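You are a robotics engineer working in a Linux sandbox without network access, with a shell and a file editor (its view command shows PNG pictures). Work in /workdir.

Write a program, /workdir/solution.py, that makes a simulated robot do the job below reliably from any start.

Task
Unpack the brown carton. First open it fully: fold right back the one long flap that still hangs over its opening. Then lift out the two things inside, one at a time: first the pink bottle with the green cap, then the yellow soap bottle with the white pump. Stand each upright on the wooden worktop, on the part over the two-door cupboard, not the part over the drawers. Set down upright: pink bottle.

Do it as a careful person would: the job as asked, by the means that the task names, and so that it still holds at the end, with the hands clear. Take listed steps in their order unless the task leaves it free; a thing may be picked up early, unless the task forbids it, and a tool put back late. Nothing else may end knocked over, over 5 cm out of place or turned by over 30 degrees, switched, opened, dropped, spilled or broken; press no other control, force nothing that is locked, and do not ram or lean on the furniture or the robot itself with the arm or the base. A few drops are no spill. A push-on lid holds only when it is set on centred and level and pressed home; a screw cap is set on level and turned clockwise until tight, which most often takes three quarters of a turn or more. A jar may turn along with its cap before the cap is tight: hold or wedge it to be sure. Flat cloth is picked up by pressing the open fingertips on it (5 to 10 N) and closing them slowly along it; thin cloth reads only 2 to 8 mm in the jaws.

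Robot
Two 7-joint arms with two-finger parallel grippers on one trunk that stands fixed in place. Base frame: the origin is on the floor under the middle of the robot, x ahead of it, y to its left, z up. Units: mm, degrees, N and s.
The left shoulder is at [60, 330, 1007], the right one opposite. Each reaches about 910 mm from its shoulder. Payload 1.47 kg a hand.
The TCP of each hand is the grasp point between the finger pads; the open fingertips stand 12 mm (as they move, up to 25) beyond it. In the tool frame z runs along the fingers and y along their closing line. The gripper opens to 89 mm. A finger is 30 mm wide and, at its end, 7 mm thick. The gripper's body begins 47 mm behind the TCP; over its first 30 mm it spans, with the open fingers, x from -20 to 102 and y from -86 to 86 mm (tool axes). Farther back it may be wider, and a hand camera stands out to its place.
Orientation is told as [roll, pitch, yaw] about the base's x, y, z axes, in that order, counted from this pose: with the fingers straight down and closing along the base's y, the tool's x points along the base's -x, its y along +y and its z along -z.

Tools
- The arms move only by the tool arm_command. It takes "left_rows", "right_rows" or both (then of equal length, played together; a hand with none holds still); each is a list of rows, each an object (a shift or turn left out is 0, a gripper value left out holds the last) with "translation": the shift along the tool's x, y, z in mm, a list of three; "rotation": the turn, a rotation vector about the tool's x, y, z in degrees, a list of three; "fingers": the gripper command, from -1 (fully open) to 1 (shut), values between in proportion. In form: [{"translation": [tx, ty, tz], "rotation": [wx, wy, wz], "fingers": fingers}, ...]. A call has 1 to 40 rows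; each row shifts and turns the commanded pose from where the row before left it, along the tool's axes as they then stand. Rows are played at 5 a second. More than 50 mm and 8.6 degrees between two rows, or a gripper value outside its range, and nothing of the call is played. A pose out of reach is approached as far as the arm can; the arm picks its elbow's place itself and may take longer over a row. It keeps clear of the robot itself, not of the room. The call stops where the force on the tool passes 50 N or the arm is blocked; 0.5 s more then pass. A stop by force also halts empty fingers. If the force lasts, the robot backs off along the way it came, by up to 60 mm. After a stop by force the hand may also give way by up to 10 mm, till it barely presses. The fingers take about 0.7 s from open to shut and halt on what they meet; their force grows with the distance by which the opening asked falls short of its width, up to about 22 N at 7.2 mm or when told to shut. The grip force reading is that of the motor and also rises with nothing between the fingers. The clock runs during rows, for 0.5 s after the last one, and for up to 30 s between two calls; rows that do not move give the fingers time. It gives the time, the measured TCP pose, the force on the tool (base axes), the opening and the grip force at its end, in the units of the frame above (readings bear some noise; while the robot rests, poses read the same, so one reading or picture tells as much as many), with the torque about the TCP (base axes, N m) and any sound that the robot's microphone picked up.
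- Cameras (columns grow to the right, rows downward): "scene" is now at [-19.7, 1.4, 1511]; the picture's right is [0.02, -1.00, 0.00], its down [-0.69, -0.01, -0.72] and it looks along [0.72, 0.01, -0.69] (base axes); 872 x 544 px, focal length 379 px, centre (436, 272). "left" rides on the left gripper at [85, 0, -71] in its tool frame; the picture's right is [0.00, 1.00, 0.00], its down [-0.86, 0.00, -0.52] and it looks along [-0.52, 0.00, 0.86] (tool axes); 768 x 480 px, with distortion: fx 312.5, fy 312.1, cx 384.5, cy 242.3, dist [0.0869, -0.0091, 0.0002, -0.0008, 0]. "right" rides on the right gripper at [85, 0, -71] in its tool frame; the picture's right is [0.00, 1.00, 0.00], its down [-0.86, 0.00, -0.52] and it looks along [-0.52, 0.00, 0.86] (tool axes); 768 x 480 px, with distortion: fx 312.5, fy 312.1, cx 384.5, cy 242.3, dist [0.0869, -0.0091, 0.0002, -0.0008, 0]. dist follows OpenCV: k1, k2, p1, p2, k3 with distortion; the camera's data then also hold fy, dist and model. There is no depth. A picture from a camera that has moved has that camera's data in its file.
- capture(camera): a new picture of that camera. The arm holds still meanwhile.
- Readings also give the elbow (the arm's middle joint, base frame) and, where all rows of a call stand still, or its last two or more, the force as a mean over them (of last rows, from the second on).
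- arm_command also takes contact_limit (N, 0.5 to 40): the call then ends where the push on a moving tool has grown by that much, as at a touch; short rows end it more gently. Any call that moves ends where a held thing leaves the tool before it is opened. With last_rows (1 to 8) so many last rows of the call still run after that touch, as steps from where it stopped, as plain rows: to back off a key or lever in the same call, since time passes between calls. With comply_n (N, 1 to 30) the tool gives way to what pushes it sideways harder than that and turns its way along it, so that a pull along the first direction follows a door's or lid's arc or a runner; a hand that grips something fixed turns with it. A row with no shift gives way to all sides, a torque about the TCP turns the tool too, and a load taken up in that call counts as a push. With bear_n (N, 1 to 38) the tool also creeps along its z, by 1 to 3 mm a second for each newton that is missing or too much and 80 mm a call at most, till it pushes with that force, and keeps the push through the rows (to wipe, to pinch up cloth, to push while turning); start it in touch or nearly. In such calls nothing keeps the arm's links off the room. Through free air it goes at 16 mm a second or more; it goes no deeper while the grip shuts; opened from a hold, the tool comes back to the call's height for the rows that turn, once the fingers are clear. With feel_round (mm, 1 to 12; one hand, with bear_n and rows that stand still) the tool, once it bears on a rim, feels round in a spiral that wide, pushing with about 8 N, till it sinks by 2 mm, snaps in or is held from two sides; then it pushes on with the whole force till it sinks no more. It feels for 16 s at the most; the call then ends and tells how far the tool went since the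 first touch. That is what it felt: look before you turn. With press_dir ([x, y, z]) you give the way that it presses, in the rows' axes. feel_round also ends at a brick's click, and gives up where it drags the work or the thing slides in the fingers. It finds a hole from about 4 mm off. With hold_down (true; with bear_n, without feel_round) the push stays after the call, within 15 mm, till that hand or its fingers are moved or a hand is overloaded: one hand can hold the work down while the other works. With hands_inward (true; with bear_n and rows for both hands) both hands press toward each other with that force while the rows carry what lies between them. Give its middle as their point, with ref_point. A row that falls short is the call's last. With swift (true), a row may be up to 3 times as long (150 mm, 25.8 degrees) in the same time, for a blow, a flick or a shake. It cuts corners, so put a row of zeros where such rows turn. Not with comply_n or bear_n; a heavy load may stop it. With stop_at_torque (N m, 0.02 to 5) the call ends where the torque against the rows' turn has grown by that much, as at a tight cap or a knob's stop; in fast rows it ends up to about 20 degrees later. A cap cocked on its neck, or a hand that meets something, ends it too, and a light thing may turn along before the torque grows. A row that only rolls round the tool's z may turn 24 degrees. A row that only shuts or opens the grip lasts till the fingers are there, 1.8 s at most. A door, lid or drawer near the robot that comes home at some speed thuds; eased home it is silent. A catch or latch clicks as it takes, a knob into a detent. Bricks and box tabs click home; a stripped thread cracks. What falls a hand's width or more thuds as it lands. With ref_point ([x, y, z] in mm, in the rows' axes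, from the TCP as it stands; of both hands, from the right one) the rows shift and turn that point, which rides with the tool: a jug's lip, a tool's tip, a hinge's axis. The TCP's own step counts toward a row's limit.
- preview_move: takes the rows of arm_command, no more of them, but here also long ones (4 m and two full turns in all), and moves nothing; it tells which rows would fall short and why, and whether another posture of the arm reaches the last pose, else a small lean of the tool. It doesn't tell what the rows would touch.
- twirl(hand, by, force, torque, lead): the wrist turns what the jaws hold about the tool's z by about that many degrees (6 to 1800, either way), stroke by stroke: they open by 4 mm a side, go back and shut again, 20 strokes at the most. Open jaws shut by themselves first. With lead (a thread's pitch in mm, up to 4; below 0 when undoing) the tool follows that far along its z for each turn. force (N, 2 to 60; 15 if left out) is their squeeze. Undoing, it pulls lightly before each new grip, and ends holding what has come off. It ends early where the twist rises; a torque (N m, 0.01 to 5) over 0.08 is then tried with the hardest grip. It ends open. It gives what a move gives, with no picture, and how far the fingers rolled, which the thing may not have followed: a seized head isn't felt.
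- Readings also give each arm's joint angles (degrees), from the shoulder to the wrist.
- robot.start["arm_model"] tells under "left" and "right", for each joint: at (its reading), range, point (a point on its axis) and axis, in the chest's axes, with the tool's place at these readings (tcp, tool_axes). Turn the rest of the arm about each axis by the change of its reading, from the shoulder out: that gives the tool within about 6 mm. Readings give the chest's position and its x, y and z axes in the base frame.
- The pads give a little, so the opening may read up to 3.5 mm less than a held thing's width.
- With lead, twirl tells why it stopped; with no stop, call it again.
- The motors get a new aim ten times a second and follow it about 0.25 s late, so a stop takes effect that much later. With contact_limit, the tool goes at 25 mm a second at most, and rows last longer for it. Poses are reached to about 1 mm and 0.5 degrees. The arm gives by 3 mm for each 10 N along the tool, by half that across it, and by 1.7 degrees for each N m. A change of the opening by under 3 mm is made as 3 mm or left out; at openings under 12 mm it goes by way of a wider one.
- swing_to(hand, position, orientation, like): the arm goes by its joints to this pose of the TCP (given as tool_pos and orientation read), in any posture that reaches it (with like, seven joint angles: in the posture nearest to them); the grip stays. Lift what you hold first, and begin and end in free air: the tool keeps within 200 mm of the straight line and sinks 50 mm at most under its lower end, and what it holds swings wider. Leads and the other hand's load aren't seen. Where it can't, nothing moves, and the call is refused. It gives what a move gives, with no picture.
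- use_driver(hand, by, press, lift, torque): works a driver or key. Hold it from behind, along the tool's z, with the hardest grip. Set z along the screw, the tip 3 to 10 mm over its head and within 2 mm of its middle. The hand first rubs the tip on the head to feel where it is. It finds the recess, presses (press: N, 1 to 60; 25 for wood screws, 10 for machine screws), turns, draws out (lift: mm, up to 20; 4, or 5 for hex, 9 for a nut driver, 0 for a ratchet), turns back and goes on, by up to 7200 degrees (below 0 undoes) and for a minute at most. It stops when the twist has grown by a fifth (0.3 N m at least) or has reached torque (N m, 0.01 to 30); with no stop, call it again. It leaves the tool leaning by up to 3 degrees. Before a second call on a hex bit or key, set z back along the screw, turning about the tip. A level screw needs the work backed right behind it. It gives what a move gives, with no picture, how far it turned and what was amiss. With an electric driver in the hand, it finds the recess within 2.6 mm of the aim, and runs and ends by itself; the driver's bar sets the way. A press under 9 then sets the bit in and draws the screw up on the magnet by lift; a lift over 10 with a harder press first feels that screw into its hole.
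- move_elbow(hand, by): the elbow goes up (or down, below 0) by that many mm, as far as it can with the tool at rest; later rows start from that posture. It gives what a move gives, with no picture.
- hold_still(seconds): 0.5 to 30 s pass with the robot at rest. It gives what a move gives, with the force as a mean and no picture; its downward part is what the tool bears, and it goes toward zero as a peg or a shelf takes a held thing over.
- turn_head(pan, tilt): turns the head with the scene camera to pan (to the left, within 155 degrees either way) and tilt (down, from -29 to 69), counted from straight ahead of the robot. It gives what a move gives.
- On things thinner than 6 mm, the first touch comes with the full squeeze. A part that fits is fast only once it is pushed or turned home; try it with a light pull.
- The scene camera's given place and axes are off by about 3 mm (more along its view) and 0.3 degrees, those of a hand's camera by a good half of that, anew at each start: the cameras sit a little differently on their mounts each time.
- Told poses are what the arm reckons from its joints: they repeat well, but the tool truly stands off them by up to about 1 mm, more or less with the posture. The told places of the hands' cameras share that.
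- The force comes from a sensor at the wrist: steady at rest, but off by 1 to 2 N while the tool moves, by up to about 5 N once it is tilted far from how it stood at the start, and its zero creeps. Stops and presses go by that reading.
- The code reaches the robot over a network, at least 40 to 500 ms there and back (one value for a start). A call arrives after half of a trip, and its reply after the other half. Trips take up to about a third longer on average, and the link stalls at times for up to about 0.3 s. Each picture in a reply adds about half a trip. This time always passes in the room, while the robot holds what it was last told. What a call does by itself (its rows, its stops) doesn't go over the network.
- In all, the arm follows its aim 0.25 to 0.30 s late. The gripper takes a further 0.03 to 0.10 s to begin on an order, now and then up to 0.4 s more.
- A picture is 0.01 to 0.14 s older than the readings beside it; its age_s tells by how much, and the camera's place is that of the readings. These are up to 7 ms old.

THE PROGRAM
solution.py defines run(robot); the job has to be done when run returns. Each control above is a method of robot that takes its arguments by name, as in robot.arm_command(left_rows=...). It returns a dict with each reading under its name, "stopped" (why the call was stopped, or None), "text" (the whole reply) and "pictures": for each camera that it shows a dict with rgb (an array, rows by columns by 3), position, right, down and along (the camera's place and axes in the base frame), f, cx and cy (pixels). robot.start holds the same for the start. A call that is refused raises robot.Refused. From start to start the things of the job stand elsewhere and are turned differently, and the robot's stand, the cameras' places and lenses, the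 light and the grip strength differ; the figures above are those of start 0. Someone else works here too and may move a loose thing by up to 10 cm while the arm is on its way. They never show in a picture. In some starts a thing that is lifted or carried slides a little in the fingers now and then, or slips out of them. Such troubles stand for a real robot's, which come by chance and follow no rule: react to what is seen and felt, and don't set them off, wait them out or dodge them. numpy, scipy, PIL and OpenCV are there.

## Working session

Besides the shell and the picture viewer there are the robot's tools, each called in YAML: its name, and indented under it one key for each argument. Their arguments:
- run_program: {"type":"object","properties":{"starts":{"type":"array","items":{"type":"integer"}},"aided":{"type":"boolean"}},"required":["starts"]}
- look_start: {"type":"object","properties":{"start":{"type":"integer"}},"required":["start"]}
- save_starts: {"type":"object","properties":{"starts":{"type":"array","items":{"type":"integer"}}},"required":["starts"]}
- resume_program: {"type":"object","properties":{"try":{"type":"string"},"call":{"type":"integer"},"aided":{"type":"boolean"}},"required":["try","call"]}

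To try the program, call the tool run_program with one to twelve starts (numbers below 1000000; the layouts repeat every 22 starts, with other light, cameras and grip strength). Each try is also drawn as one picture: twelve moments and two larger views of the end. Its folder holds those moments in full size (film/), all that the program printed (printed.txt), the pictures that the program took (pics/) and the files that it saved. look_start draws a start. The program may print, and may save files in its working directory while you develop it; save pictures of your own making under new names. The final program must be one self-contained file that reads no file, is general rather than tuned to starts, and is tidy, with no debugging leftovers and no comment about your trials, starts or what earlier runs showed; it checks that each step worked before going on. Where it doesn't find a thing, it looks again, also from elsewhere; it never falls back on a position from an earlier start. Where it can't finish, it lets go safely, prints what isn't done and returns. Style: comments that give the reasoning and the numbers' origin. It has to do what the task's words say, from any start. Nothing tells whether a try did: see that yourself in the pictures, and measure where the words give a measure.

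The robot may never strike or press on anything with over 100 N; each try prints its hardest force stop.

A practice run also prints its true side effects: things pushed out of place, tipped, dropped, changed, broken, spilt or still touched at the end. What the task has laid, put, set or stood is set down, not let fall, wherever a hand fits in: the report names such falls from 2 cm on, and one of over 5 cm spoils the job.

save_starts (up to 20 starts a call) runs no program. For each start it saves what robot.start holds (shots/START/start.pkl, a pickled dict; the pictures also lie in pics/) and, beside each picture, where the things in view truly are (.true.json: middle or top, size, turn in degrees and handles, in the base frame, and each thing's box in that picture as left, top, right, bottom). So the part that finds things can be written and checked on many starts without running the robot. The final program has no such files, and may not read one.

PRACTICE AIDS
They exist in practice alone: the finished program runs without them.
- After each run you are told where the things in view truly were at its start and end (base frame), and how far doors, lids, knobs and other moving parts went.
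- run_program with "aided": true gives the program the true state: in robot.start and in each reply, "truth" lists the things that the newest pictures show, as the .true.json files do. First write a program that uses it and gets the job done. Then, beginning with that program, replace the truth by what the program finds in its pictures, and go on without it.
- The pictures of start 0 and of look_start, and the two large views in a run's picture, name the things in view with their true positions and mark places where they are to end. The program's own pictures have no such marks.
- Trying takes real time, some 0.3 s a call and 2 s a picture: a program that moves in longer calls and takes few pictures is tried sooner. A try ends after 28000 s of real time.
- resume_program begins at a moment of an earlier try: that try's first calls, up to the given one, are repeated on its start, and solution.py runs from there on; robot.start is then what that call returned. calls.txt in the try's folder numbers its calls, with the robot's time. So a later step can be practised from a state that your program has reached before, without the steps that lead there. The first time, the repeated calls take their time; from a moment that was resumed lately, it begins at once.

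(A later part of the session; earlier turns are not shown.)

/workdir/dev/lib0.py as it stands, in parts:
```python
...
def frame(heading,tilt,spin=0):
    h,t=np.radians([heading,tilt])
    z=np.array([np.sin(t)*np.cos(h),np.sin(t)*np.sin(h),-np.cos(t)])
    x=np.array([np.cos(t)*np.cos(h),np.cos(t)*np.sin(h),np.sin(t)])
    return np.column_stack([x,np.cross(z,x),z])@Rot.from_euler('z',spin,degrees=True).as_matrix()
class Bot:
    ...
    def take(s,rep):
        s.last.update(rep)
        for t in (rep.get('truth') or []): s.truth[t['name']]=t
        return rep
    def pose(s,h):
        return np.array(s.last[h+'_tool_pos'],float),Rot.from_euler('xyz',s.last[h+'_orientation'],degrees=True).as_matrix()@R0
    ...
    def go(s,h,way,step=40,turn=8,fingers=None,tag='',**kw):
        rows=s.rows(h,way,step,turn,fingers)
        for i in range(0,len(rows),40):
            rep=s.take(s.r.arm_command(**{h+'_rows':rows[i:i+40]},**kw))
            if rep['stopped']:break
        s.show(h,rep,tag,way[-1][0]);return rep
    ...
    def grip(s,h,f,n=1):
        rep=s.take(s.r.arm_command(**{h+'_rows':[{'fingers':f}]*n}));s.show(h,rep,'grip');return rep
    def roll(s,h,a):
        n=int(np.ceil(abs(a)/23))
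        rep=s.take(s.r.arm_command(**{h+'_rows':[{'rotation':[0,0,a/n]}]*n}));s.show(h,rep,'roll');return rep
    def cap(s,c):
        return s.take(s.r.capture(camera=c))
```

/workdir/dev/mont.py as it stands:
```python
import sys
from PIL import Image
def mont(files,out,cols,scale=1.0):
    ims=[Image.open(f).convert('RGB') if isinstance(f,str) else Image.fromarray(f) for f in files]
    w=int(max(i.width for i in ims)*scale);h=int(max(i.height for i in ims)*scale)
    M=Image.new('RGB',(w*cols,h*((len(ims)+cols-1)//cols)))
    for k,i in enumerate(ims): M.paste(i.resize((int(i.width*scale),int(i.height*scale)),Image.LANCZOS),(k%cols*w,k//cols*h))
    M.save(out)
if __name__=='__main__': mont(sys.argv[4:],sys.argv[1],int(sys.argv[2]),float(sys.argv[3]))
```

run_program:
  starts: [0]
  aided: true

```text
start 0: the program ran to its end; ended at 38 s after 36 calls; force stops 0; side effects: none; picture: runs/003_start0/film.png
truly, at the start (base frame, mm): right outer carton flap middle [664.0, -100.0, 1076.0], turned to 35.0 degrees (shut 0.0, open 170.0); conditioner bottle middle [618.0, -50.0, 972.0], turned 0.0 degrees; hand soap bottle middle [618.0, -150.0, 945.0], turned 0.0 degrees; left outer carton flap middle [504.0, -100.0, 1060.0], turned to 170.0 degrees (shut 0.0, open 170.0); rear inner carton flap middle [618.0, 51.0, 1056.0], turned to 170.0 degrees (shut 0.0, open 170.0); conditioner bottle flip lid middle [618.0, -50.0, 1075.0], turned to -0.0 degrees (shut 0.0, open 150.0); soap pump middle [612.0, -154.0, 1033.0], slid to -0.0 (shut 0.0, open 13.0); front inner carton flap middle [618.0, -251.0, 1056.0], turned to 170.0 degrees (shut 0.0, open 170.0)
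truly, at the end (base frame, mm): right outer carton flap middle [737.0, -98.0, 1060.0], turned to 170.0 degrees (shut 0.0, open 170.0); conditioner bottle middle [621.0, -52.0, 972.0], turned 2.0 degrees; hand soap bottle middle [624.0, -152.0, 945.0], turned 2.0 degrees; conditioner bottle flip lid middle [621.0, -52.0, 1075.0], turned to -0.0 degrees (shut 0.0, open 150.0); soap pump middle [619.0, -156.0, 1033.0], slid to -0.0 (shut 0.0, open 13.0); left outer carton flap middle [509.0, -106.0, 1060.0], turned to 170.0 degrees (shut 0.0, open 170.0); rear inner carton flap middle [618.0, 49.0, 1056.0], turned to 170.0 degrees (shut 0.0, open 170.0); front inner carton flap middle [628.0, -253.0, 1056.0], turned to 170.0 degrees (shut 0.0, open 170.0); printed carton middle [623.0, -102.0, 961.0], turned 2.0 degrees; spray bottle trigger middle [826.0, -305.0, 1095.0], turned to -0.0 degrees (shut 0.0, open 20.0); sponge middle [688.0, -350.0, 886.0]; spray bottle middle [838.0, -340.0, 1005.0], turned -70.0 degrees; stock card middle [630.0, 180.0, 870.0], turned -88.0 degrees; paper cup middle [970.0, -120.0, 926.0], turned 0.0 degrees; mug middle [950.0, 40.0, 917.0], turned 150.0 degrees; rubber stamp middle [670.0, 340.0, 909.0], turned -90.0 degrees
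truly, parts that move: right outer carton flap turns from 0 (shut) to 170 (open) degrees: 35 at the start, 35 to 170 on the way, 170 at the end; left outer carton flap turns from 0 (shut) to 170 (open) degrees: 170 at the start, 170 to 170 on the way, 170 at the end; rear inner carton flap turns from 0 (shut) to 170 (open) degrees: 170 at the start, 170 to 170 on the way, 170 at the end; conditioner bottle flip lid turns from 0 (shut) to 150 (open) degrees: -0 at the start, -0 to -0 on the way, -0 at the end; soap pump slides from 0 (shut) to 13 (open) mm: -0 at the start, -0 to -0 on the way, -0 at the end; front inner carton flap turns from 0 (shut) to 170 (open) degrees: 170 at the start, 170 to 170 on the way, 170 at the end; spray bottle trigger turns from 0 (shut) to 20 (open) degrees: -0 at the start, -0 to -0 on the way, -0 at the end
] op 0.0 18.0 q [6.1, -0.2, 11.8, 117.4, 4.6, 18.1, -5.7] stop None []
{'right outer': (55.0, [699.0, -99.0, 1054.0]), 'left outer ': (170.0, [546.0, -104.0, 1054.0])}
60 right t 27.3 p [664.6, -139.4, 1105.8] err [ 0.1  0.6 -0.2] o [0.0, 44.8, -160.2] F [0.1, 0.3, -0.1] M [-0.07, -0.01, -0.03] op 0.0 17.9 q [5.9, 2.0, 11.5, 112.4, 3.9, 20.9, -5.5] stop None []
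{'right outer': (81.9, [699.0, -99.0, 1054.0]), 'left outer ': (170.0, [546.0, -104.0, 1054.0])}
80 right t 28.7 p [683.8, -140.8, 1113.0] err [-0.3 -0.8 -0.1] o [0.2, 45.3, -159.6] F [0.1, 0.1, 0.0] M [-0.05, -0.01, 0.0] op 0.0 17.9 q [5.6, 5.0, 11.4, 107.8, 4.3, 22.1, -7.2] stop None []
{'right outer': (103.6, [699.0, -99.0, 1054.0]), 'left outer ': (170.0, [546.0, -104.0, 1054.0])}
100 right t 30.1 p [705.5, -138.7, 1113.4] err [0.6 1.3 0.3] o [0.0, 44.8, -160.2] F [0.2, 0.2, 0.0] M [-0.05, -0.01, 0.0] op 0.0 17.8 q [6.0, 9.3, 10.8, 102.2, 2.5, 24.0, -5.8] stop None []
{'right outer': (123.4, [699.0, -99.0, 1054.0]), 'left outer ': (170.0, [546.0, -104.0, 1054.0])}
120 right t 31.6 p [724.3, -140.0, 1106.4] err [-0.2  0.   0.4] o [-0.1, 45.3, -160.0] F [0.1, -0.2, 0.4] M [-0.04, 0.03, 0.02] op 0.0 17.7 q [5.7, 12.9, 10.8, 99.1, 2.8, 23.2, -7.0] stop None []
{'right outer': (144.8, [699.0, -99.0, 1054.0]), 'left outer ': (170.0, [546.0, -104.0, 1054.0])}
135 right t 33.0 p [736.5, -140.0, 1095.8] err [-0.4  0.  -0.6] o [-0.3, 44.7, -160.1] F [0.1, 0.3, 0.0] M [-0.07, -0.01, -0.02] op 0.0 17.6 q [5.7, 15.8, 10.6, 96.5, 2.5, 23.5, -7.1] stop None []
{'right outer': (164.5, [699.0, -99.0, 1054.0]), 'left outer ': (170.0, [546.0, -104.0, 1054.0])}
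150 right t 34.2 p [746.5, -139.8, 1090.1] err [0.  0.2 6.1] o [0.0, 45.6, -159.8] F [-1.8, 0.5, 5.0] M [-0.04, -0.01, 0.01] op 0.0 16.4 q [5.7, 17.7, 10.6, 95.5, 2.4, 21.6, -7.6] stop None []
{'right outer': (170.0, [704.0, -99.0, 1054.0]), 'left outer ': (170.0, [551.0, -104.0, 1058.0])}
 right t 36.6 p [727.1, -139.4, 1178.5] err [ 0.6  0.6 -5.5] o [0.4, 44.7, -159.7] F [0.4, 0.2, 0.1] M [-0.06, 0.03, 0.0] op 0.0 18.2 q [6.3, 12.9, 10.3, 86.8, 1.3, 35.8, -5.5] stop None []
{'right outer': (170.0, [699.0, -99.0, 1054.0]), 'left outer ': (170.0, [547.0, -104.0, 1054.0])}
 right t 38.0 p [618.4, -100.9, 1149.4] err [ 0.4 -0.9 -0.6] o [-0.1, 45.1, -160.4] F [0.3, 0.0, -0.3] M [-0.04, 0.0, 0.01] op 88.7 0.1 q [9.6, -5.3, 12.6, 113.4, -2.1, 26.8, 4.5] stop None []
{'right outer': (170.0, [699.0, -99.0, 1054.0]), 'left outer ': (170.0, [547.0, -104.0, 1054.0])}
```

```bash
cd /workdir; ls runs/003_start0 runs/003_start0/pics | tr '\n' ' '; sed -n 2,36p runs/003_start0/printed.txt | cut -c1-260; head -5 runs/003_start0/calls.txt | cut -c1-300
```

```text
runs/003_start0: calls.txt film film.png pics printed.txt solution.py  runs/003_start0/pics: 000_left.json 000_left.png 000_right.json 000_right.png 000_scene.json 000_scene.png 006_scene.json 006_scene.png 008_right.json 008_right.png 009_scene.json 009_scene.png 011_left.json 011_left.png 014_left.json 014_left.png 019_right.json 019_right.png 022_scene.json 022_scene.png 024_scene.json 024_scene.png 026_scene.json 026_scene.png 028_scene.json 028_scene.png 030_scene.json 030_scene.png 032_scene.json 032_scene.png 034_scene.json 034_scene.png 035_right.json 035_right.png 037_scene.json 037_scene.png 039_right.json 039_right.png  left t 2.0 p [329.8, 399.6, 1249.8] err [-0.2 -0.4 -0.2] o [-0.1, 0.0, -0.1] F [0.4, -0.2, -0.2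] M [0.02, 0.04, 0.0] op 88.7 0.1 q [53.5, -38.1, -32.3, 92.0, -22.1, 119.5, -164.4] stop None []
time_s: 2.0
left_tool_pos: [329.8, 399.6, 1249.8]
left_orientation: [-0.1, 0.0, -0.1]
left_force: [0.4, -0.2, -0.2]
left_moment: [0.02, 0.04, 0.0]
left_opening: 88.7
left_gripper_force: 0.1
left_joint angles: [53.5, -38.1, -32.3, 92.0, -22.1, 119.5, -164.4]
left_elbow: [-4.0, 464.0, 1265.1]
right_tool_pos: [289.1, -137.6, 1300.1]
right_orientation: [0.0, 0.0, 0.1]
right_force: [0.2, -0.5, 0.0]
right_moment: [0.06, 0.03, 0.0]
right_opening: 88.7
right_gripper_force: 0.0
right_joint angles: [45.9, -15.9, -3.9, 74.6, -1.3, 121.2, -138.6]
right_elbow: [42.0, -353.9, 1302.9]
left joints allow a turn about the tool's z of: [60.0, -360.0]
chest position: [0.3, -0.3, 1006.9]
chest axes: [[1.0, 0.0001, -0.0001], [-0.0001, 1.0, 0.0002], [0.0001, -0.0002, 1.0]]
head pan, tilt: [1.0, 43.6]
dict_keys(['stopped', 'text', 'time_s', 'left_tool_pos', 'left_orientation', 'left_force', 'left_moment', 'left_opening', 'left_gripper_force', 'left_joint angles', 'left_elbow', 'right_tool_pos', 'right_orientation', 'right_force', 'right_moment', 'right_open
 right t 3.9 p [349.8, -330.4, 1250.5] err [-0.2 -0.4  0.5] o [0.1, 0.1, 0.1] F [0.1, -0.1, -0.1] M [0.02, 0.01, 0.0] op 88.7 0.1 q [40.6, -28.2, -23.3, 91.6, -11.6, 114.2, -165.1] stop None []
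roll left t 6.2 p [330.2, 399.5, 1249.8] err None o [0.0, -0.1, -179.7] F [0.5, 0.0, -0.2] M [0.01, 0.05, 0.01] op 88.7 0.1 q [0.6, -26.8, -8.6, 93.5, -4.2, 113.1, -8.5] stop None []
roll right t 8.4 p [350.2, -329.0, 1251.0] err None o [0.0, 0.2, 179.9] F [0.1, -0.1, -0.2] M [0.03, 0.03, 0.01] op 88.7 0.1 q [-2.2, -24.5, 1.5, 92.1, 0.6, 112.2, -0.6] stop None []
taken
 right t 11.0 p [576.4, -99.8, 1218.6] err [-1.6  0.2 -1.4] o [-0.2, 44.6, -159.9] F [-0.1, 0.2, 0.4] M [-0.07, 0.01, -0.02] op 88.7 0.0 q [5.7, -12.9, 17.0, 109.0, 2.2, 38.8, 2.4] stop None []
 left t 15.2 p [488.1, 160.4, 1231.1] err [0.1 0.4 1.1] o [-179.1, 80.0, -89.2] F [0.3, 0.6, 0.0] M [-0.01, 0.0, -0.07] op 88.7 0.1 q [75.5, -29.3, -72.7, 122.0, 75.4, 78.5, -112.9] stop None []
grip right t 16.9 p [576.7, -100.2, 1219.0] err None o [-0.2, 44.7, -159.9] F [-0.2, 0.0, -0.2] M [-0.03, -0.05, 0.0] op 0.0 18.0 q [5.7, -12.9, 16.9, 109.1, 2.3, 38.6, 2.3] stop None []
 left t 20.3 p [400.4, 400.6, 1249.1] err [ 0.4  0.6 -0.9] o [0.2, 44.9, -179.9] F [-0.2, -0.4, -0.1] M [0.02, -0.02, 0.03] op 88.7 0.1 q [-20.6, -51.4, 0.4, 129.9, 17.0, 59.6, -23.3] stop None []
 right t 21.6 p [578.5, -139.4, 1119.9] err [ 0.5  0.6 -0.1] o [0.1, 45.3, -160.1] F [-0.2, 0.0, -0.1] M [-0.04, -0.04, 0.0] op 0.0 17.6 q [6.9, -14.7, 12.7, 127.6, 7.3, 21.6, -5.0] stop None []
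 right t 22.8 p [593.2, -140.5, 1085.3] err [ 0.2 -0.5  0.3] o [-0.1, 44.7, -160.2] F [0.1, 0.2, 0.0] M [-0.06, 0.0, -0.02] op 0.0 17.7 q [6.9, -10.2, 12.6, 128.8, 7.3, 16.5, -5.8] stop None []
 right t 24.6 p [638.1, -140.5, 1077.9] err [-0.8 -0.5  1.4] o [0.2, 45.3, -159.5] F [-3.0, 0.0, 2.5] M [-0.1, -0.06, -0.04] op 0.0 18.1 q [6.3, -1.6, 11.9, 121.4, 6.3, 15.0, -7.5] stop None []
40 right t 25.9 p [649.3, -140.1, 1091.1] err [ 0.8 -0.1 -1.5] o [0.0, 44.8, -160.2] F [0.0, 0.3, -0.2] M [-0.07, 0.01, -0.01] op 0.0 18.0 q [6.1, -0.2, 11.8, 117.4, 4.6, 18.1, -5.7] stop None []
1 2.0 s arm_command
2 3.9 s arm_command
3 6.2 s arm_command
4 8.4 s arm_command
5 8.5 s capture
```

View /workdir/runs/003_start0/film.png

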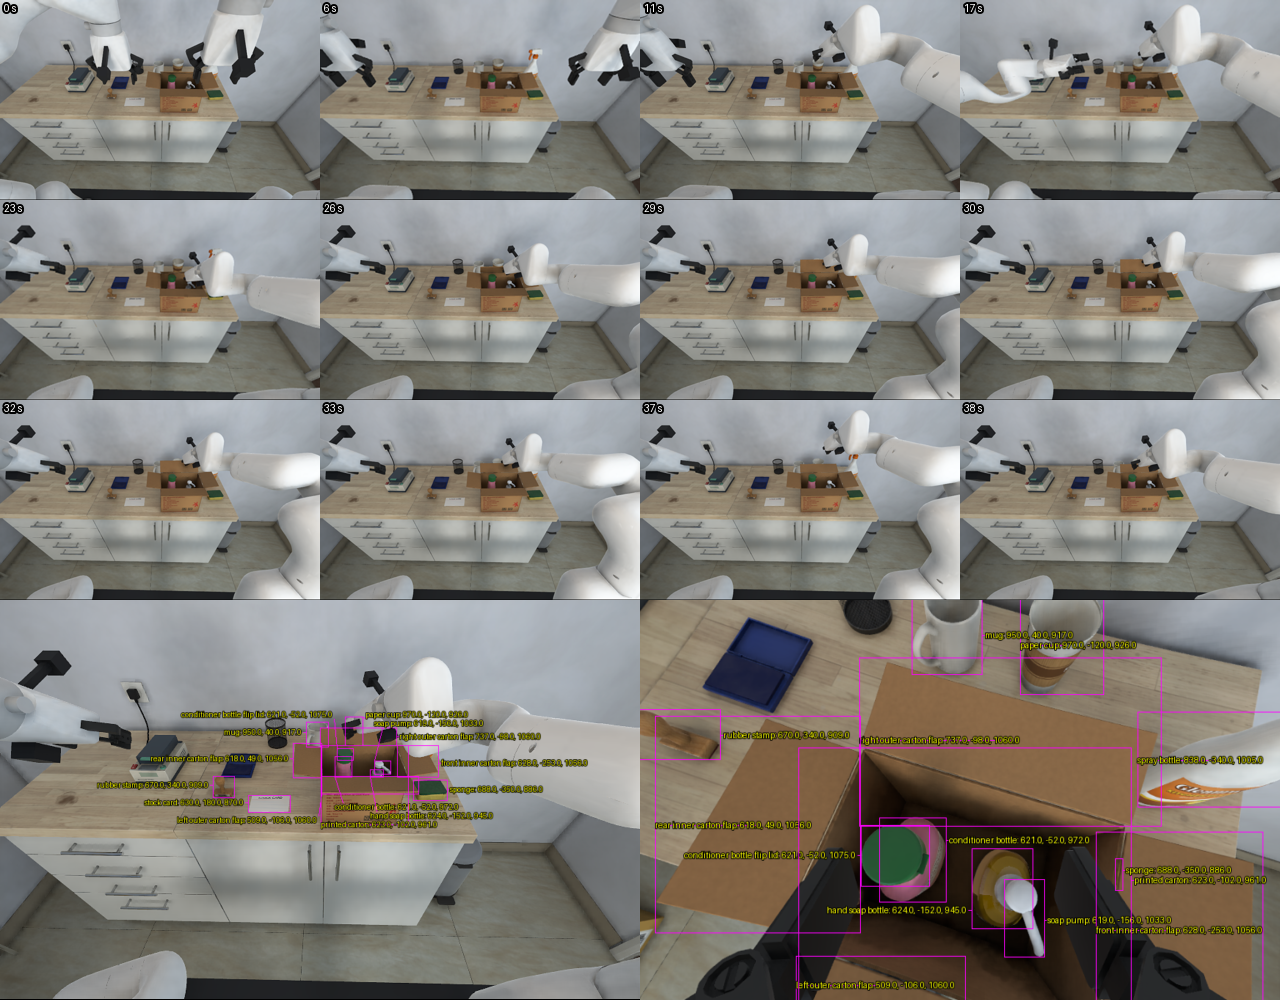

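```bash
cd /workdir; P=runs/003_start0/pics; python3 dev/mont.py viz/a.png 2 1 $P/008_right.png $P/039_right.png $P/011_left.png $P/014_left.png $P/019_right.png $P/006_scene.png; grep -n "^taken" -A12 runs/003_start0/printed.txt | head -0; python3 - <<'E'
import json
for n in ('008_right','011_left'): print(open(f'/workdir/runs/003_start0/pics/{n}.json').read())
E
```

```text
{"position": [587.3, -96.9, 1329.1], "right": [0.3458, -0.9383, -0.0014], "down": [-0.9128, -0.336, -0.2322], "along": [0.2174, 0.0816, -0.9727], "f": 312.5, "cx": 384.5, "cy": 242.3, "fy": 312.1, "dist": [0.0869, -0.0091, 0.0002, -0.0008, 0], "model": "radial", "age_s": 0.108}
{"position": [487.3, 244.5, 1301.6], "right": [-1.0, 0.0031, -0.0021], "down": [0.0031, 0.3587, -0.9334], "along": [-0.0021, -0.9334, -0.3587], "f": 312.5, "cx": 384.5, "cy": 242.3, "fy": 312.1, "dist": [0.0869, -0.0091, 0.0002, -0.0008, 0], "model": "radial", "age_s": 0.093}
```

View /workdir/viz/a.png

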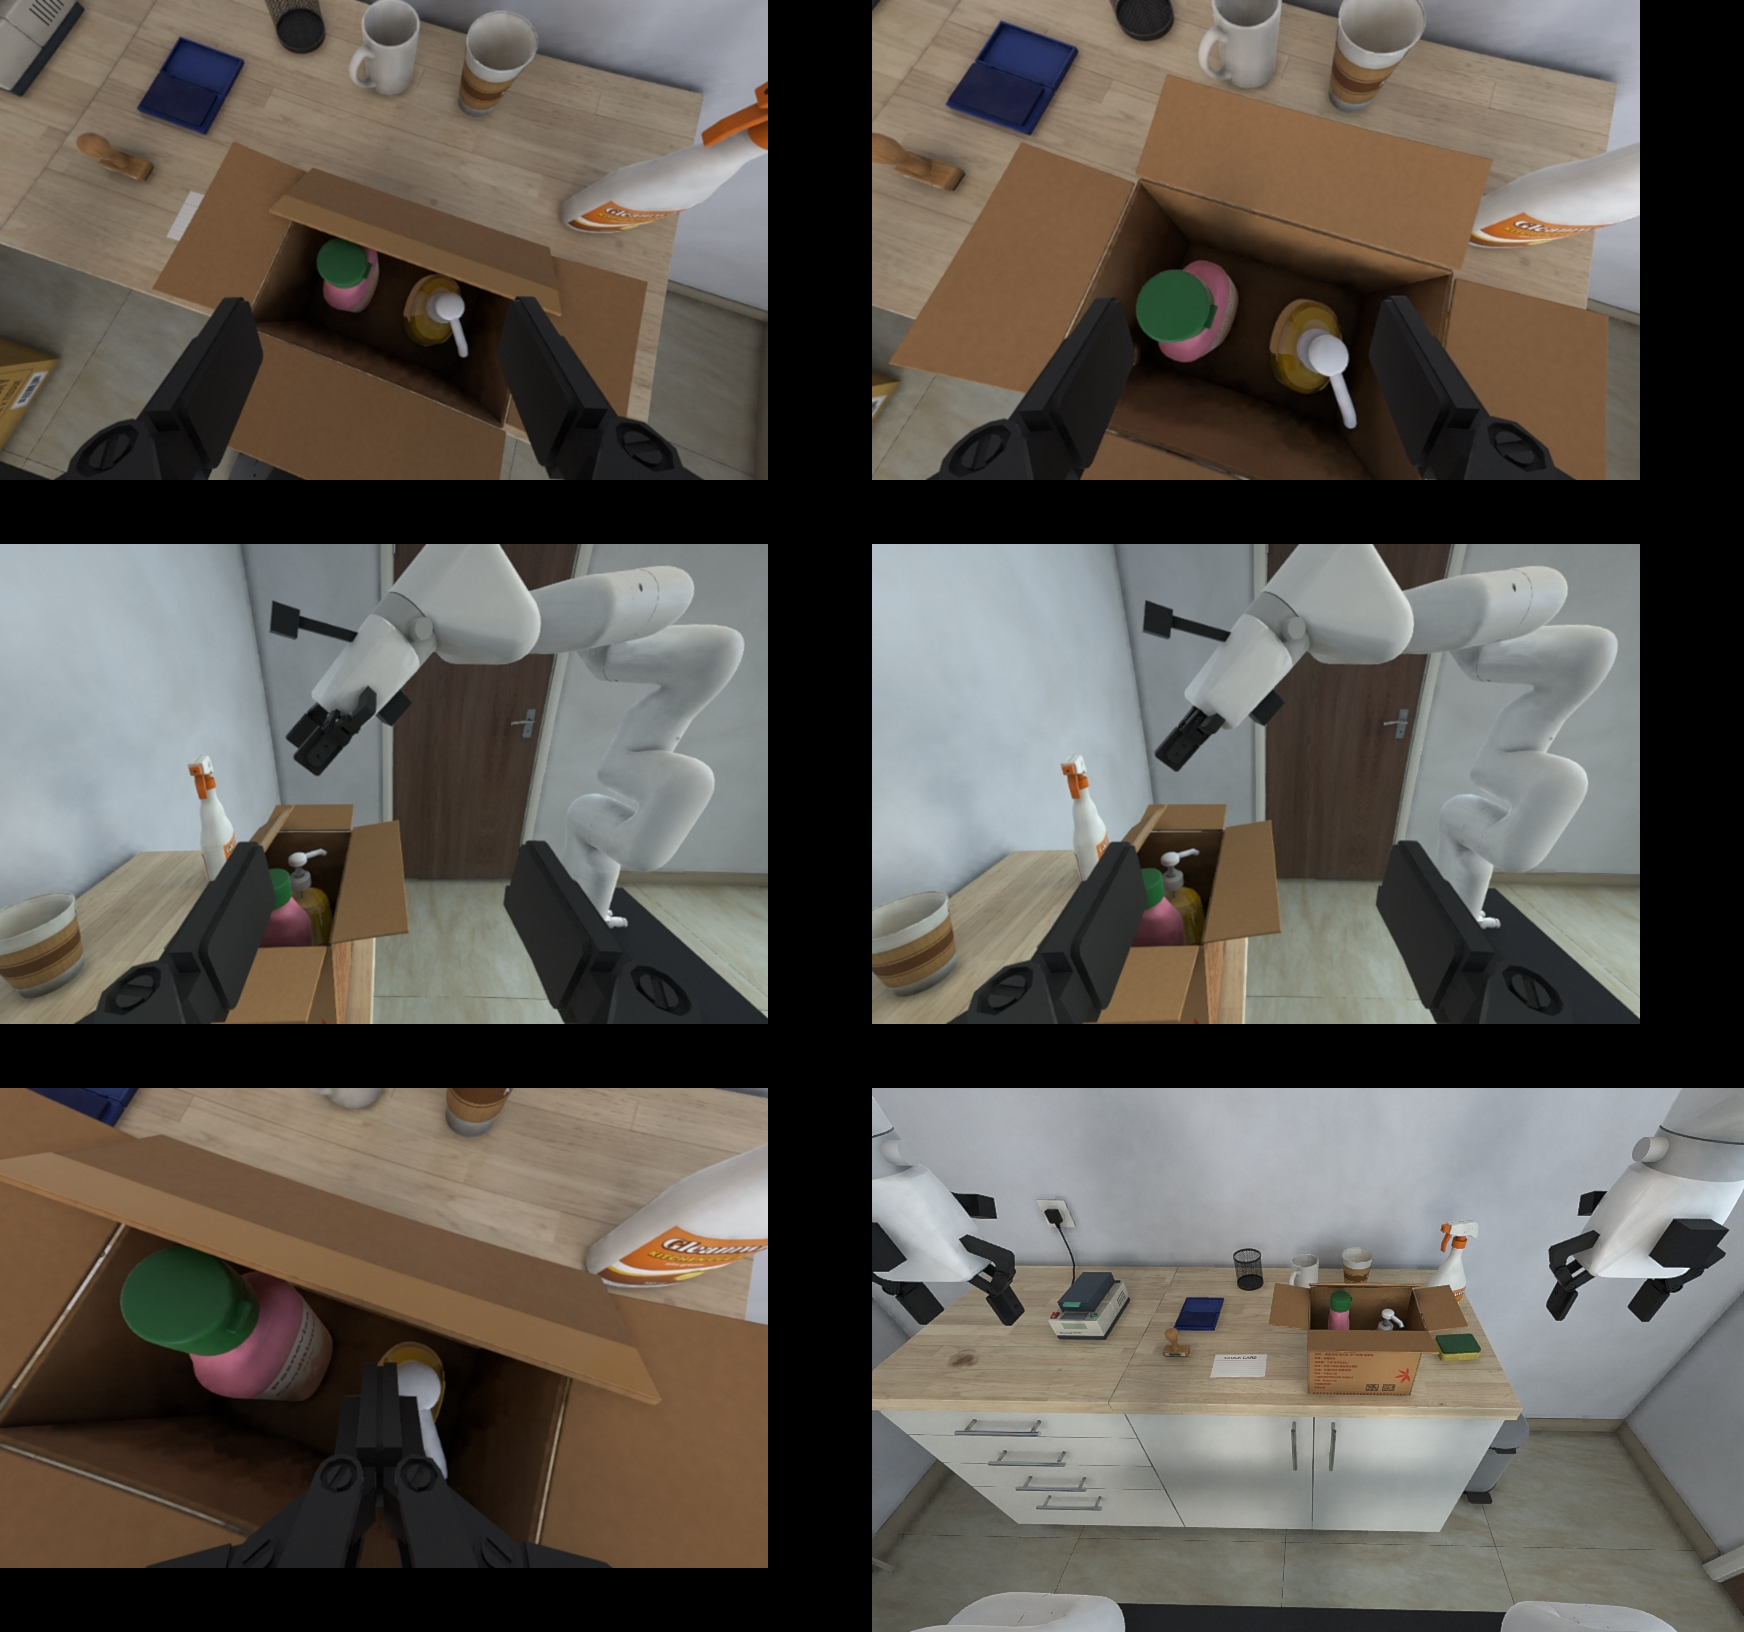

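```bash
cd /workdir; cat > dev/cam.py <<'E'
import numpy as np,json,cv2
from PIL import Image
def load(path):
    d=json.load(open(path+'.json'));d={k:(np.array(v) if isinstance(v,list) else v) for k,v in d.items()}
    d['rgb']=np.array(Image.open(path+'.png').convert('RGB'));return d
def proj(c,P):
    P=np.asarray(P,float);d=P-c['position'];z=d@c['along'];x=d@c['right']/z;y=d@c['down']/z
    if 'dist' in c:
        k1,k2,p1,p2,k3=c['dist'];r=x*x+y*y;g=1+k1*r+k2*r*r
        x,y=x*g+2*p1*x*y+p2*(r+2*x*x),y*g+p1*(r+2*y*y)+2*p2*x*y
    return np.stack([c['f']*x+c['cx'],c.get('fy',c['f'])*y+c['cy']],-1)
def plane(c,o,u,v,ur,vr,res):
    U,V=np.meshgrid(np.arange(*ur,res),np.arange(*vr,res))
    p=proj(c,np.array(o)+U[...,None]*np.array(u)+V[...,None]*np.array(v)).astype(np.float32)
    return cv2.remap(c['rgb'],p[...,0],p[...,1],cv2.INTER_CUBIC)
def grid(im,ur,vr,res,step):
    im=im.copy();o=im.copy()
    for u in range(int(np.ceil(ur[0]/step)*step),int(ur[1]),step):
        x=int((u-ur[0])/res);cv2.line(o,(x,0),(x,im.shape[0]),(0,255,255),1);cv2.putText(im,str(u),(x+2,12),0,.4,(255,255,0))
    for v in range(int(np.ceil(vr[0]/step)*step),int(vr[1]),step):
        y=int((v-vr[0])/res);cv2.line(o,(0,y),(im.shape[1],y),(0,255,255),1);cv2.putText(im,str(v),(2,y-2),0,.4,(255,255,0))
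    return cv2.addWeighted(im,.75,o,.25,0)
E
python3 - <<'E'
import sys;sys.path.insert(0,'/workdir/dev')
from cam import *;from lib0 import frame;from mont import mont
R=frame(20,45);p=[576.6,-100,1218.8];o=[]
for n in('011','014'):
    c=load(f'/workdir/runs/003_start0/pics/{n}_left')
    o.append(grid(plane(c,p,R[:,0],R[:,2],(-160,130),(-300,50),.5),(-160,130),(-300,50),.5,20))
mont(o,'/workdir/viz/a.png',2)
E
```

```text
(no output)
```

View /workdir/viz/a.png

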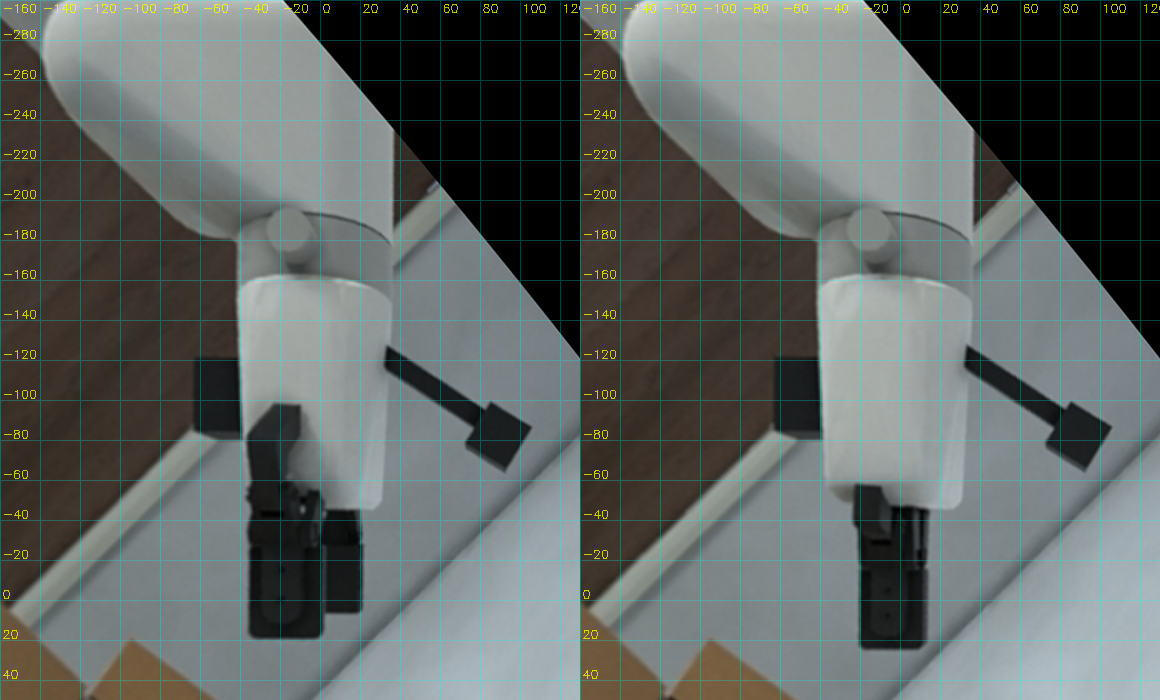

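```bash
cd /workdir; cat dev/lib0.py > solution.py; cat >> solution.py <<'E'
import json
N=[0]
def shot(b,c,tag):
    import pickle
    rep=b.cap(c);pic=dict(rep['pictures'][c])
    import cv2
    pic['png']=cv2.imencode('.png',pic.pop('rgb'))[1]
    pickle.dump(dict(pic=pic,truth=dict(b.truth),now=rep.get('truth'),read={k:v for k,v in b.last.items() if k not in('pictures','truth','text')}),open(f'{N[0]:02d}_{tag}_{c}.pkl','wb'));N[0]+=1
    print('   ',tag,{k[:14]:(t.get('centre'),t.get('now',t.get('yaw')),t.get('tilt')) for k,t in b.truth.items() if k in('conditioner bottle','hand soap bottle','right outer carton flap')})
def carton(b):
    n=b.truth['right outer carton flap'];ax=np.array(n['axis']);u=np.array([ax[1],-ax[0],0])
    return np.array(n['pivot']),u,ax
def run(robot):
    b=Bot(robot);Z=np.array([0,0,1.])
    b.go('left',[([330,400,1250],None)])
    b.go('right',[([330,-400,1250],None)])
    b.roll('left',-180);b.roll('right',180)
    b.take(robot.turn_head(pan=0,tilt=42))
    shot(b,'scene','first')
    H,u,v=carton(b);c=H-76.5*u
    R=frame(20,50)
    b.go('right',[([c[0]-50,c[1]-10,1230],R)])
    shot(b,'right','over')
    H,u,v=carton(b);c=H-76.5*u
    corners=np.array([[x,y,24] for x in(-15,15) for y in(-7,7)])@R.T
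    def P(a,r=52):
        a=np.radians(a);n=np.sin(a)*u+np.cos(a)*Z
        k=corners[np.argmax(corners@n)]
        return H-8*v+r*(-np.cos(a)*u+np.sin(a)*Z)-k-1.5*n
    p0=P(20,60)
    b.go('right',[(p0-30*u-70*R[:,2],R)],fingers=1)
    shot(b,'right','preflap')
    b.go('right',[(p0-20*u+10*Z,R),(p0,R)],step=15)
    b.go('right',[(P(a),R) for a in range(30,161,10)],step=10)
    b.go('right',[(P(176),R)],step=1.5,contact_limit=2)
    b.go('right',[(b.pose('right')[0]+40*Z,R),([c[0]-50,c[1]-10,1230],R)],fingers=-1)
    shot(b,'right','opened')
    b.go('right',[([330,-400,1250],frame(0,30))])
    shot(b,'scene','opened')
    card=np.array(b.truth['stock card']['centre'])
    # pink
    for h,name,gz,tilt,spot in(('left','conditioner bottle',1058,42,card+[-55,115,0]),('right','hand soap bottle',1010,28,card+[-50,-550,0])):
        t=np.array(b.truth[name]['centre']);g=np.array([t[0],t[1],gz])
        sh=np.array([60,330 if h=='left' else -330]);hd=np.degrees(np.arctan2(g[1]-sh[1],g[0]-sh[0]))
        if h=='right':hd=33
        R=frame(hd,tilt)
        b.go(h,[(np.r_[g[:2]-60*R[:2,2],1200],R)])
        shot(b,h,'look')
        b.go(h,[(g-45*R[:,2]+25*Z,R)],fingers=-1 if h=='left' else -0.4)
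        shot(b,h,'pre')
        t=np.array(b.truth[name]['centre']);g=np.array([t[0],t[1],gz])
        g=g-(0 if h=='left' else 5)*R[:,2]
        b.go(h,[(g-40*R[:,2],R),(g,R)],step=10,contact_limit=3)
        shot(b,h,'at')
        b.grip(h,1,2)
        shot(b,h,'grip')
        b.go(h,[(g+30*Z,R)],step=10)
        b.go(h,[(g+205*Z,R)],step=20)
        shot(b,h,'lifted');shot(b,'scene','lifted')
        s=np.array([spot[0],spot[1],g[2]-5]);R2=frame(np.degrees(np.arctan2(s[1]-sh[1],s[0]-sh[0])),tilt)
        b.go(h,[(s+210*Z,R2)],step=25,turn=5)
        shot(b,h,'overspot')
        b.go(h,[(s+25*Z,R2)],step=20)
        shot(b,'scene','low')
        b.go(h,[(s-10*Z,R2)],step=2,contact_limit=2.5)
        b.grip(h,-1,2)
        b.go(h,[(b.pose(h)[0]-60*R2[:,2],R2),(b.pose(h)[0]-100*R2[:,2]+80*Z,R2)],step=20)
        shot(b,h,'placed')
        b.go(h,[([330,400 if h=='left' else -400,1250],frame(0,30))])
        shot(b,'scene','placed')
E
```

```text
(no output)
```

run_program:
  starts: [0]
  aided: true

```text
start 0: the program ran to its end; ended at 90 s after 61 calls; force stops 0; side effects: none; picture: runs/004_start0/film.png
truly, at the start (base frame, mm): right outer carton flap middle [664.0, -100.0, 1076.0], turned to 35.0 degrees (shut 0.0, open 170.0); conditioner bottle middle [618.0, -50.0, 972.0], turned 0.0 degrees; hand soap bottle middle [618.0, -150.0, 945.0], turned 0.0 degrees; left outer carton flap middle [504.0, -100.0, 1060.0], turned to 170.0 degrees (shut 0.0, open 170.0); rear inner carton flap middle [618.0, 51.0, 1056.0], turned to 170.0 degrees (shut 0.0, open 170.0); conditioner bottle flip lid middle [618.0, -50.0, 1075.0], turned to -0.0 degrees (shut 0.0, open 150.0); soap pump middle [612.0, -154.0, 1033.0], slid to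 -0.0 (shut 0.0, open 13.0); front inner carton flap middle [618.0, -251.0, 1056.0], turned to 170.0 degrees (shut 0.0, open 170.0)
truly, at the end (base frame, mm): right outer carton flap middle [732.0, -100.0, 1060.0], turned to 170.0 degrees (shut 0.0, open 170.0); conditioner bottle middle [567.0, 288.0, 967.0], turned 25.0 degrees; supply cupboard worktop top [798.0, 0.0, 870.0], turned -90.0 degrees; hand soap bottle middle [592.0, -372.0, 940.0], turned -39.0 degrees; conditioner bottle flip lid middle [567.0, 288.0, 1070.0], turned to -0.0 degrees (shut 0.0, open 150.0); soap pump middle [585.0, -372.0, 1028.0], slid to -0.0 (shut 0.0, open 13.0); front inner carton flap middle [618.0, -251.0, 1056.0], turned to 170.0 degrees (shut 0.0, open 170.0); left outer carton flap middle [504.0, -100.0, 1060.0], turned to 170.0 degrees (shut 0.0, open 170.0)
truly, parts that move: right outer carton flap turns from 0 (shut) to 170 (open) degrees: 35 at the start, 35 to 170 on the way, 170 at the end; left outer carton flap turns from 0 (shut) to 170 (open) degrees: 170 at the start, 170 to 170 on the way, 170 at the end; rear inner carton flap turns from 0 (shut) to 170 (open) degrees: 170 at the start, 170 to 170 on the way, 170 at the end; conditioner bottle flip lid turns from 0 (shut) to 150 (open) degrees: -0 at the start, -0 to -0 on the way, -0 at the end; soap pump slides from 0 (shut) to 13 (open) mm: -0 at the start, -0 to -0 on the way, -0 at the end; front inner carton flap turns from 0 (shut) to 170 (open) degrees: 170 at the start, 170 to 170 on the way, 170 at the end; spray bottle trigger turns from 0 (shut) to 20 (open) degrees: -0 at the start, -0 to -0 on the way, -0 at the end; print key slides from 0 (shut) to 2 (open) mm: -0 at the start, -0 to -0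 on the way, -0 at the end
-0.4, 27.9, -147.4] F [0.1, 0.2, -3.7] M [-0.05, 0.01, 0.0] op 30.4 22.3 q [11.9, 3.8, 2.8, 81.1, 9.1, 68.8, -19.4] stop None []
    lifted {'right outer ca': ([732.0, -100.0, 1060.0], 170.0, None), 'conditioner bo': ([567.0, 288.0, 967.0], 25.0, 0), 'hand soap bott': ([625.0, -146.0, 1136.0], 0.0, 1)}
    lifted {'right outer ca': ([732.0, -100.0, 1060.0], 170.0, None), 'conditioner bo': ([567.0, 288.0, 967.0], 25.0, 0), 'hand soap bott': ([625.0, -146.0, 1136.0], 0.0, 1)}
 right t 79.3 p [581.0, -369.8, 1219.8] err [1.  0.2 0.4] o [-0.1, 27.9, 175.6] F [0.1, 0.2, -3.4] M [-0.03, 0.03, -0.02] op 24.4 21.7 q [1.5, -9.8, -5.1, 96.3, -1.2, 65.4, 0.8] stop None []
    overspot {'right outer ca': ([732.0, -100.0, 1060.0], 170.0, None), 'conditioner bo': ([567.0, 288.0, 967.0], 25.0, 0), 'hand soap bott': ([592.0, -371.0, 1129.0], -39.0, 2)}
 right t 82.1 p [579.8, -369.8, 1034.0] err [-0.2  0.2 -0.4] o [-0.1, 27.9, 175.7] F [0.2, 0.4, -3.3] M [-0.06, 0.03, -0.02] op 24.4 21.7 q [1.1, -10.5, -5.3, 127.7, -1.5, 34.8, 1.0] stop None []
    low {'right outer ca': ([732.0, -100.0, 1060.0], 170.0, None), 'conditioner bo': ([567.0, 288.0, 967.0], 25.0, 0), 'hand soap bott': ([591.0, -371.0, 943.0], -39.0, 1)}
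 right t 83.8 p [580.7, -370.0, 1030.9] err [ 0.7  0.  31.5] o [0.4, 28.3, 175.9] F [-0.1, 0.2, -2.6] M [-0.03, 0.01, -0.01] op 24.4 22.0 q [0.9, -10.3, -5.0, 128.3, -2.2, 33.6, 1.5] stop stopped in row 4 (right hand): the force on the tool changed by as much as was asked; the commanded pose now lies on the row's line, as far along as the tool got []
grip right t 85.2 p [580.0, -370.0, 1030.9] err None o [0.4, 28.5, 175.9] F [0.0, 0.3, 0.1] M [-0.05, -0.01, -0.03] op 88.7 0.1 q [0.9, -10.5, -5.0, 128.5, -2.2, 33.5, 1.5] stop None []
 right t 87.9 p [534.6, -366.8, 1198.9] err [ 1.4 -0.4 -0.3] o [-0.1, 27.8, 175.7] F [0.5, 0.3, -0.2] M [-0.04, 0.02, -0.02] op 88.7 0.1 q [0.9, -19.5, -4.2, 108.8, -1.9, 62.8, 1.3] stop None []
    placed {'right outer ca': ([732.0, -100.0, 1060.0], 170.0, None), 'conditioner bo': ([567.0, 288.0, 967.0], 25.0, 0), 'hand soap bott': ([592.0, -372.0, 940.0], -39.0, 0)}
 right t 89.9 p [329.7, -400.0, 1249.7] err [-0.3  0.  -0.3] o [-0.1, 30.0, 179.9] F [0.2, 0.2, -0.1] M [-0.05, 0.0, -0.02] op 88.7 0.0 q [-0.7, -52.9, -8.7, 120.2, -3.0, 82.5, -8.1] stop None []
    placed {'right outer ca': ([732.0, -100.0, 1060.0], 170.0, None), 'conditioner bo': ([567.0, 288.0, 967.0], 25.0, 0), 'hand soap bott': ([592.0, -372.0, 940.0], -39.0, 0)}
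```

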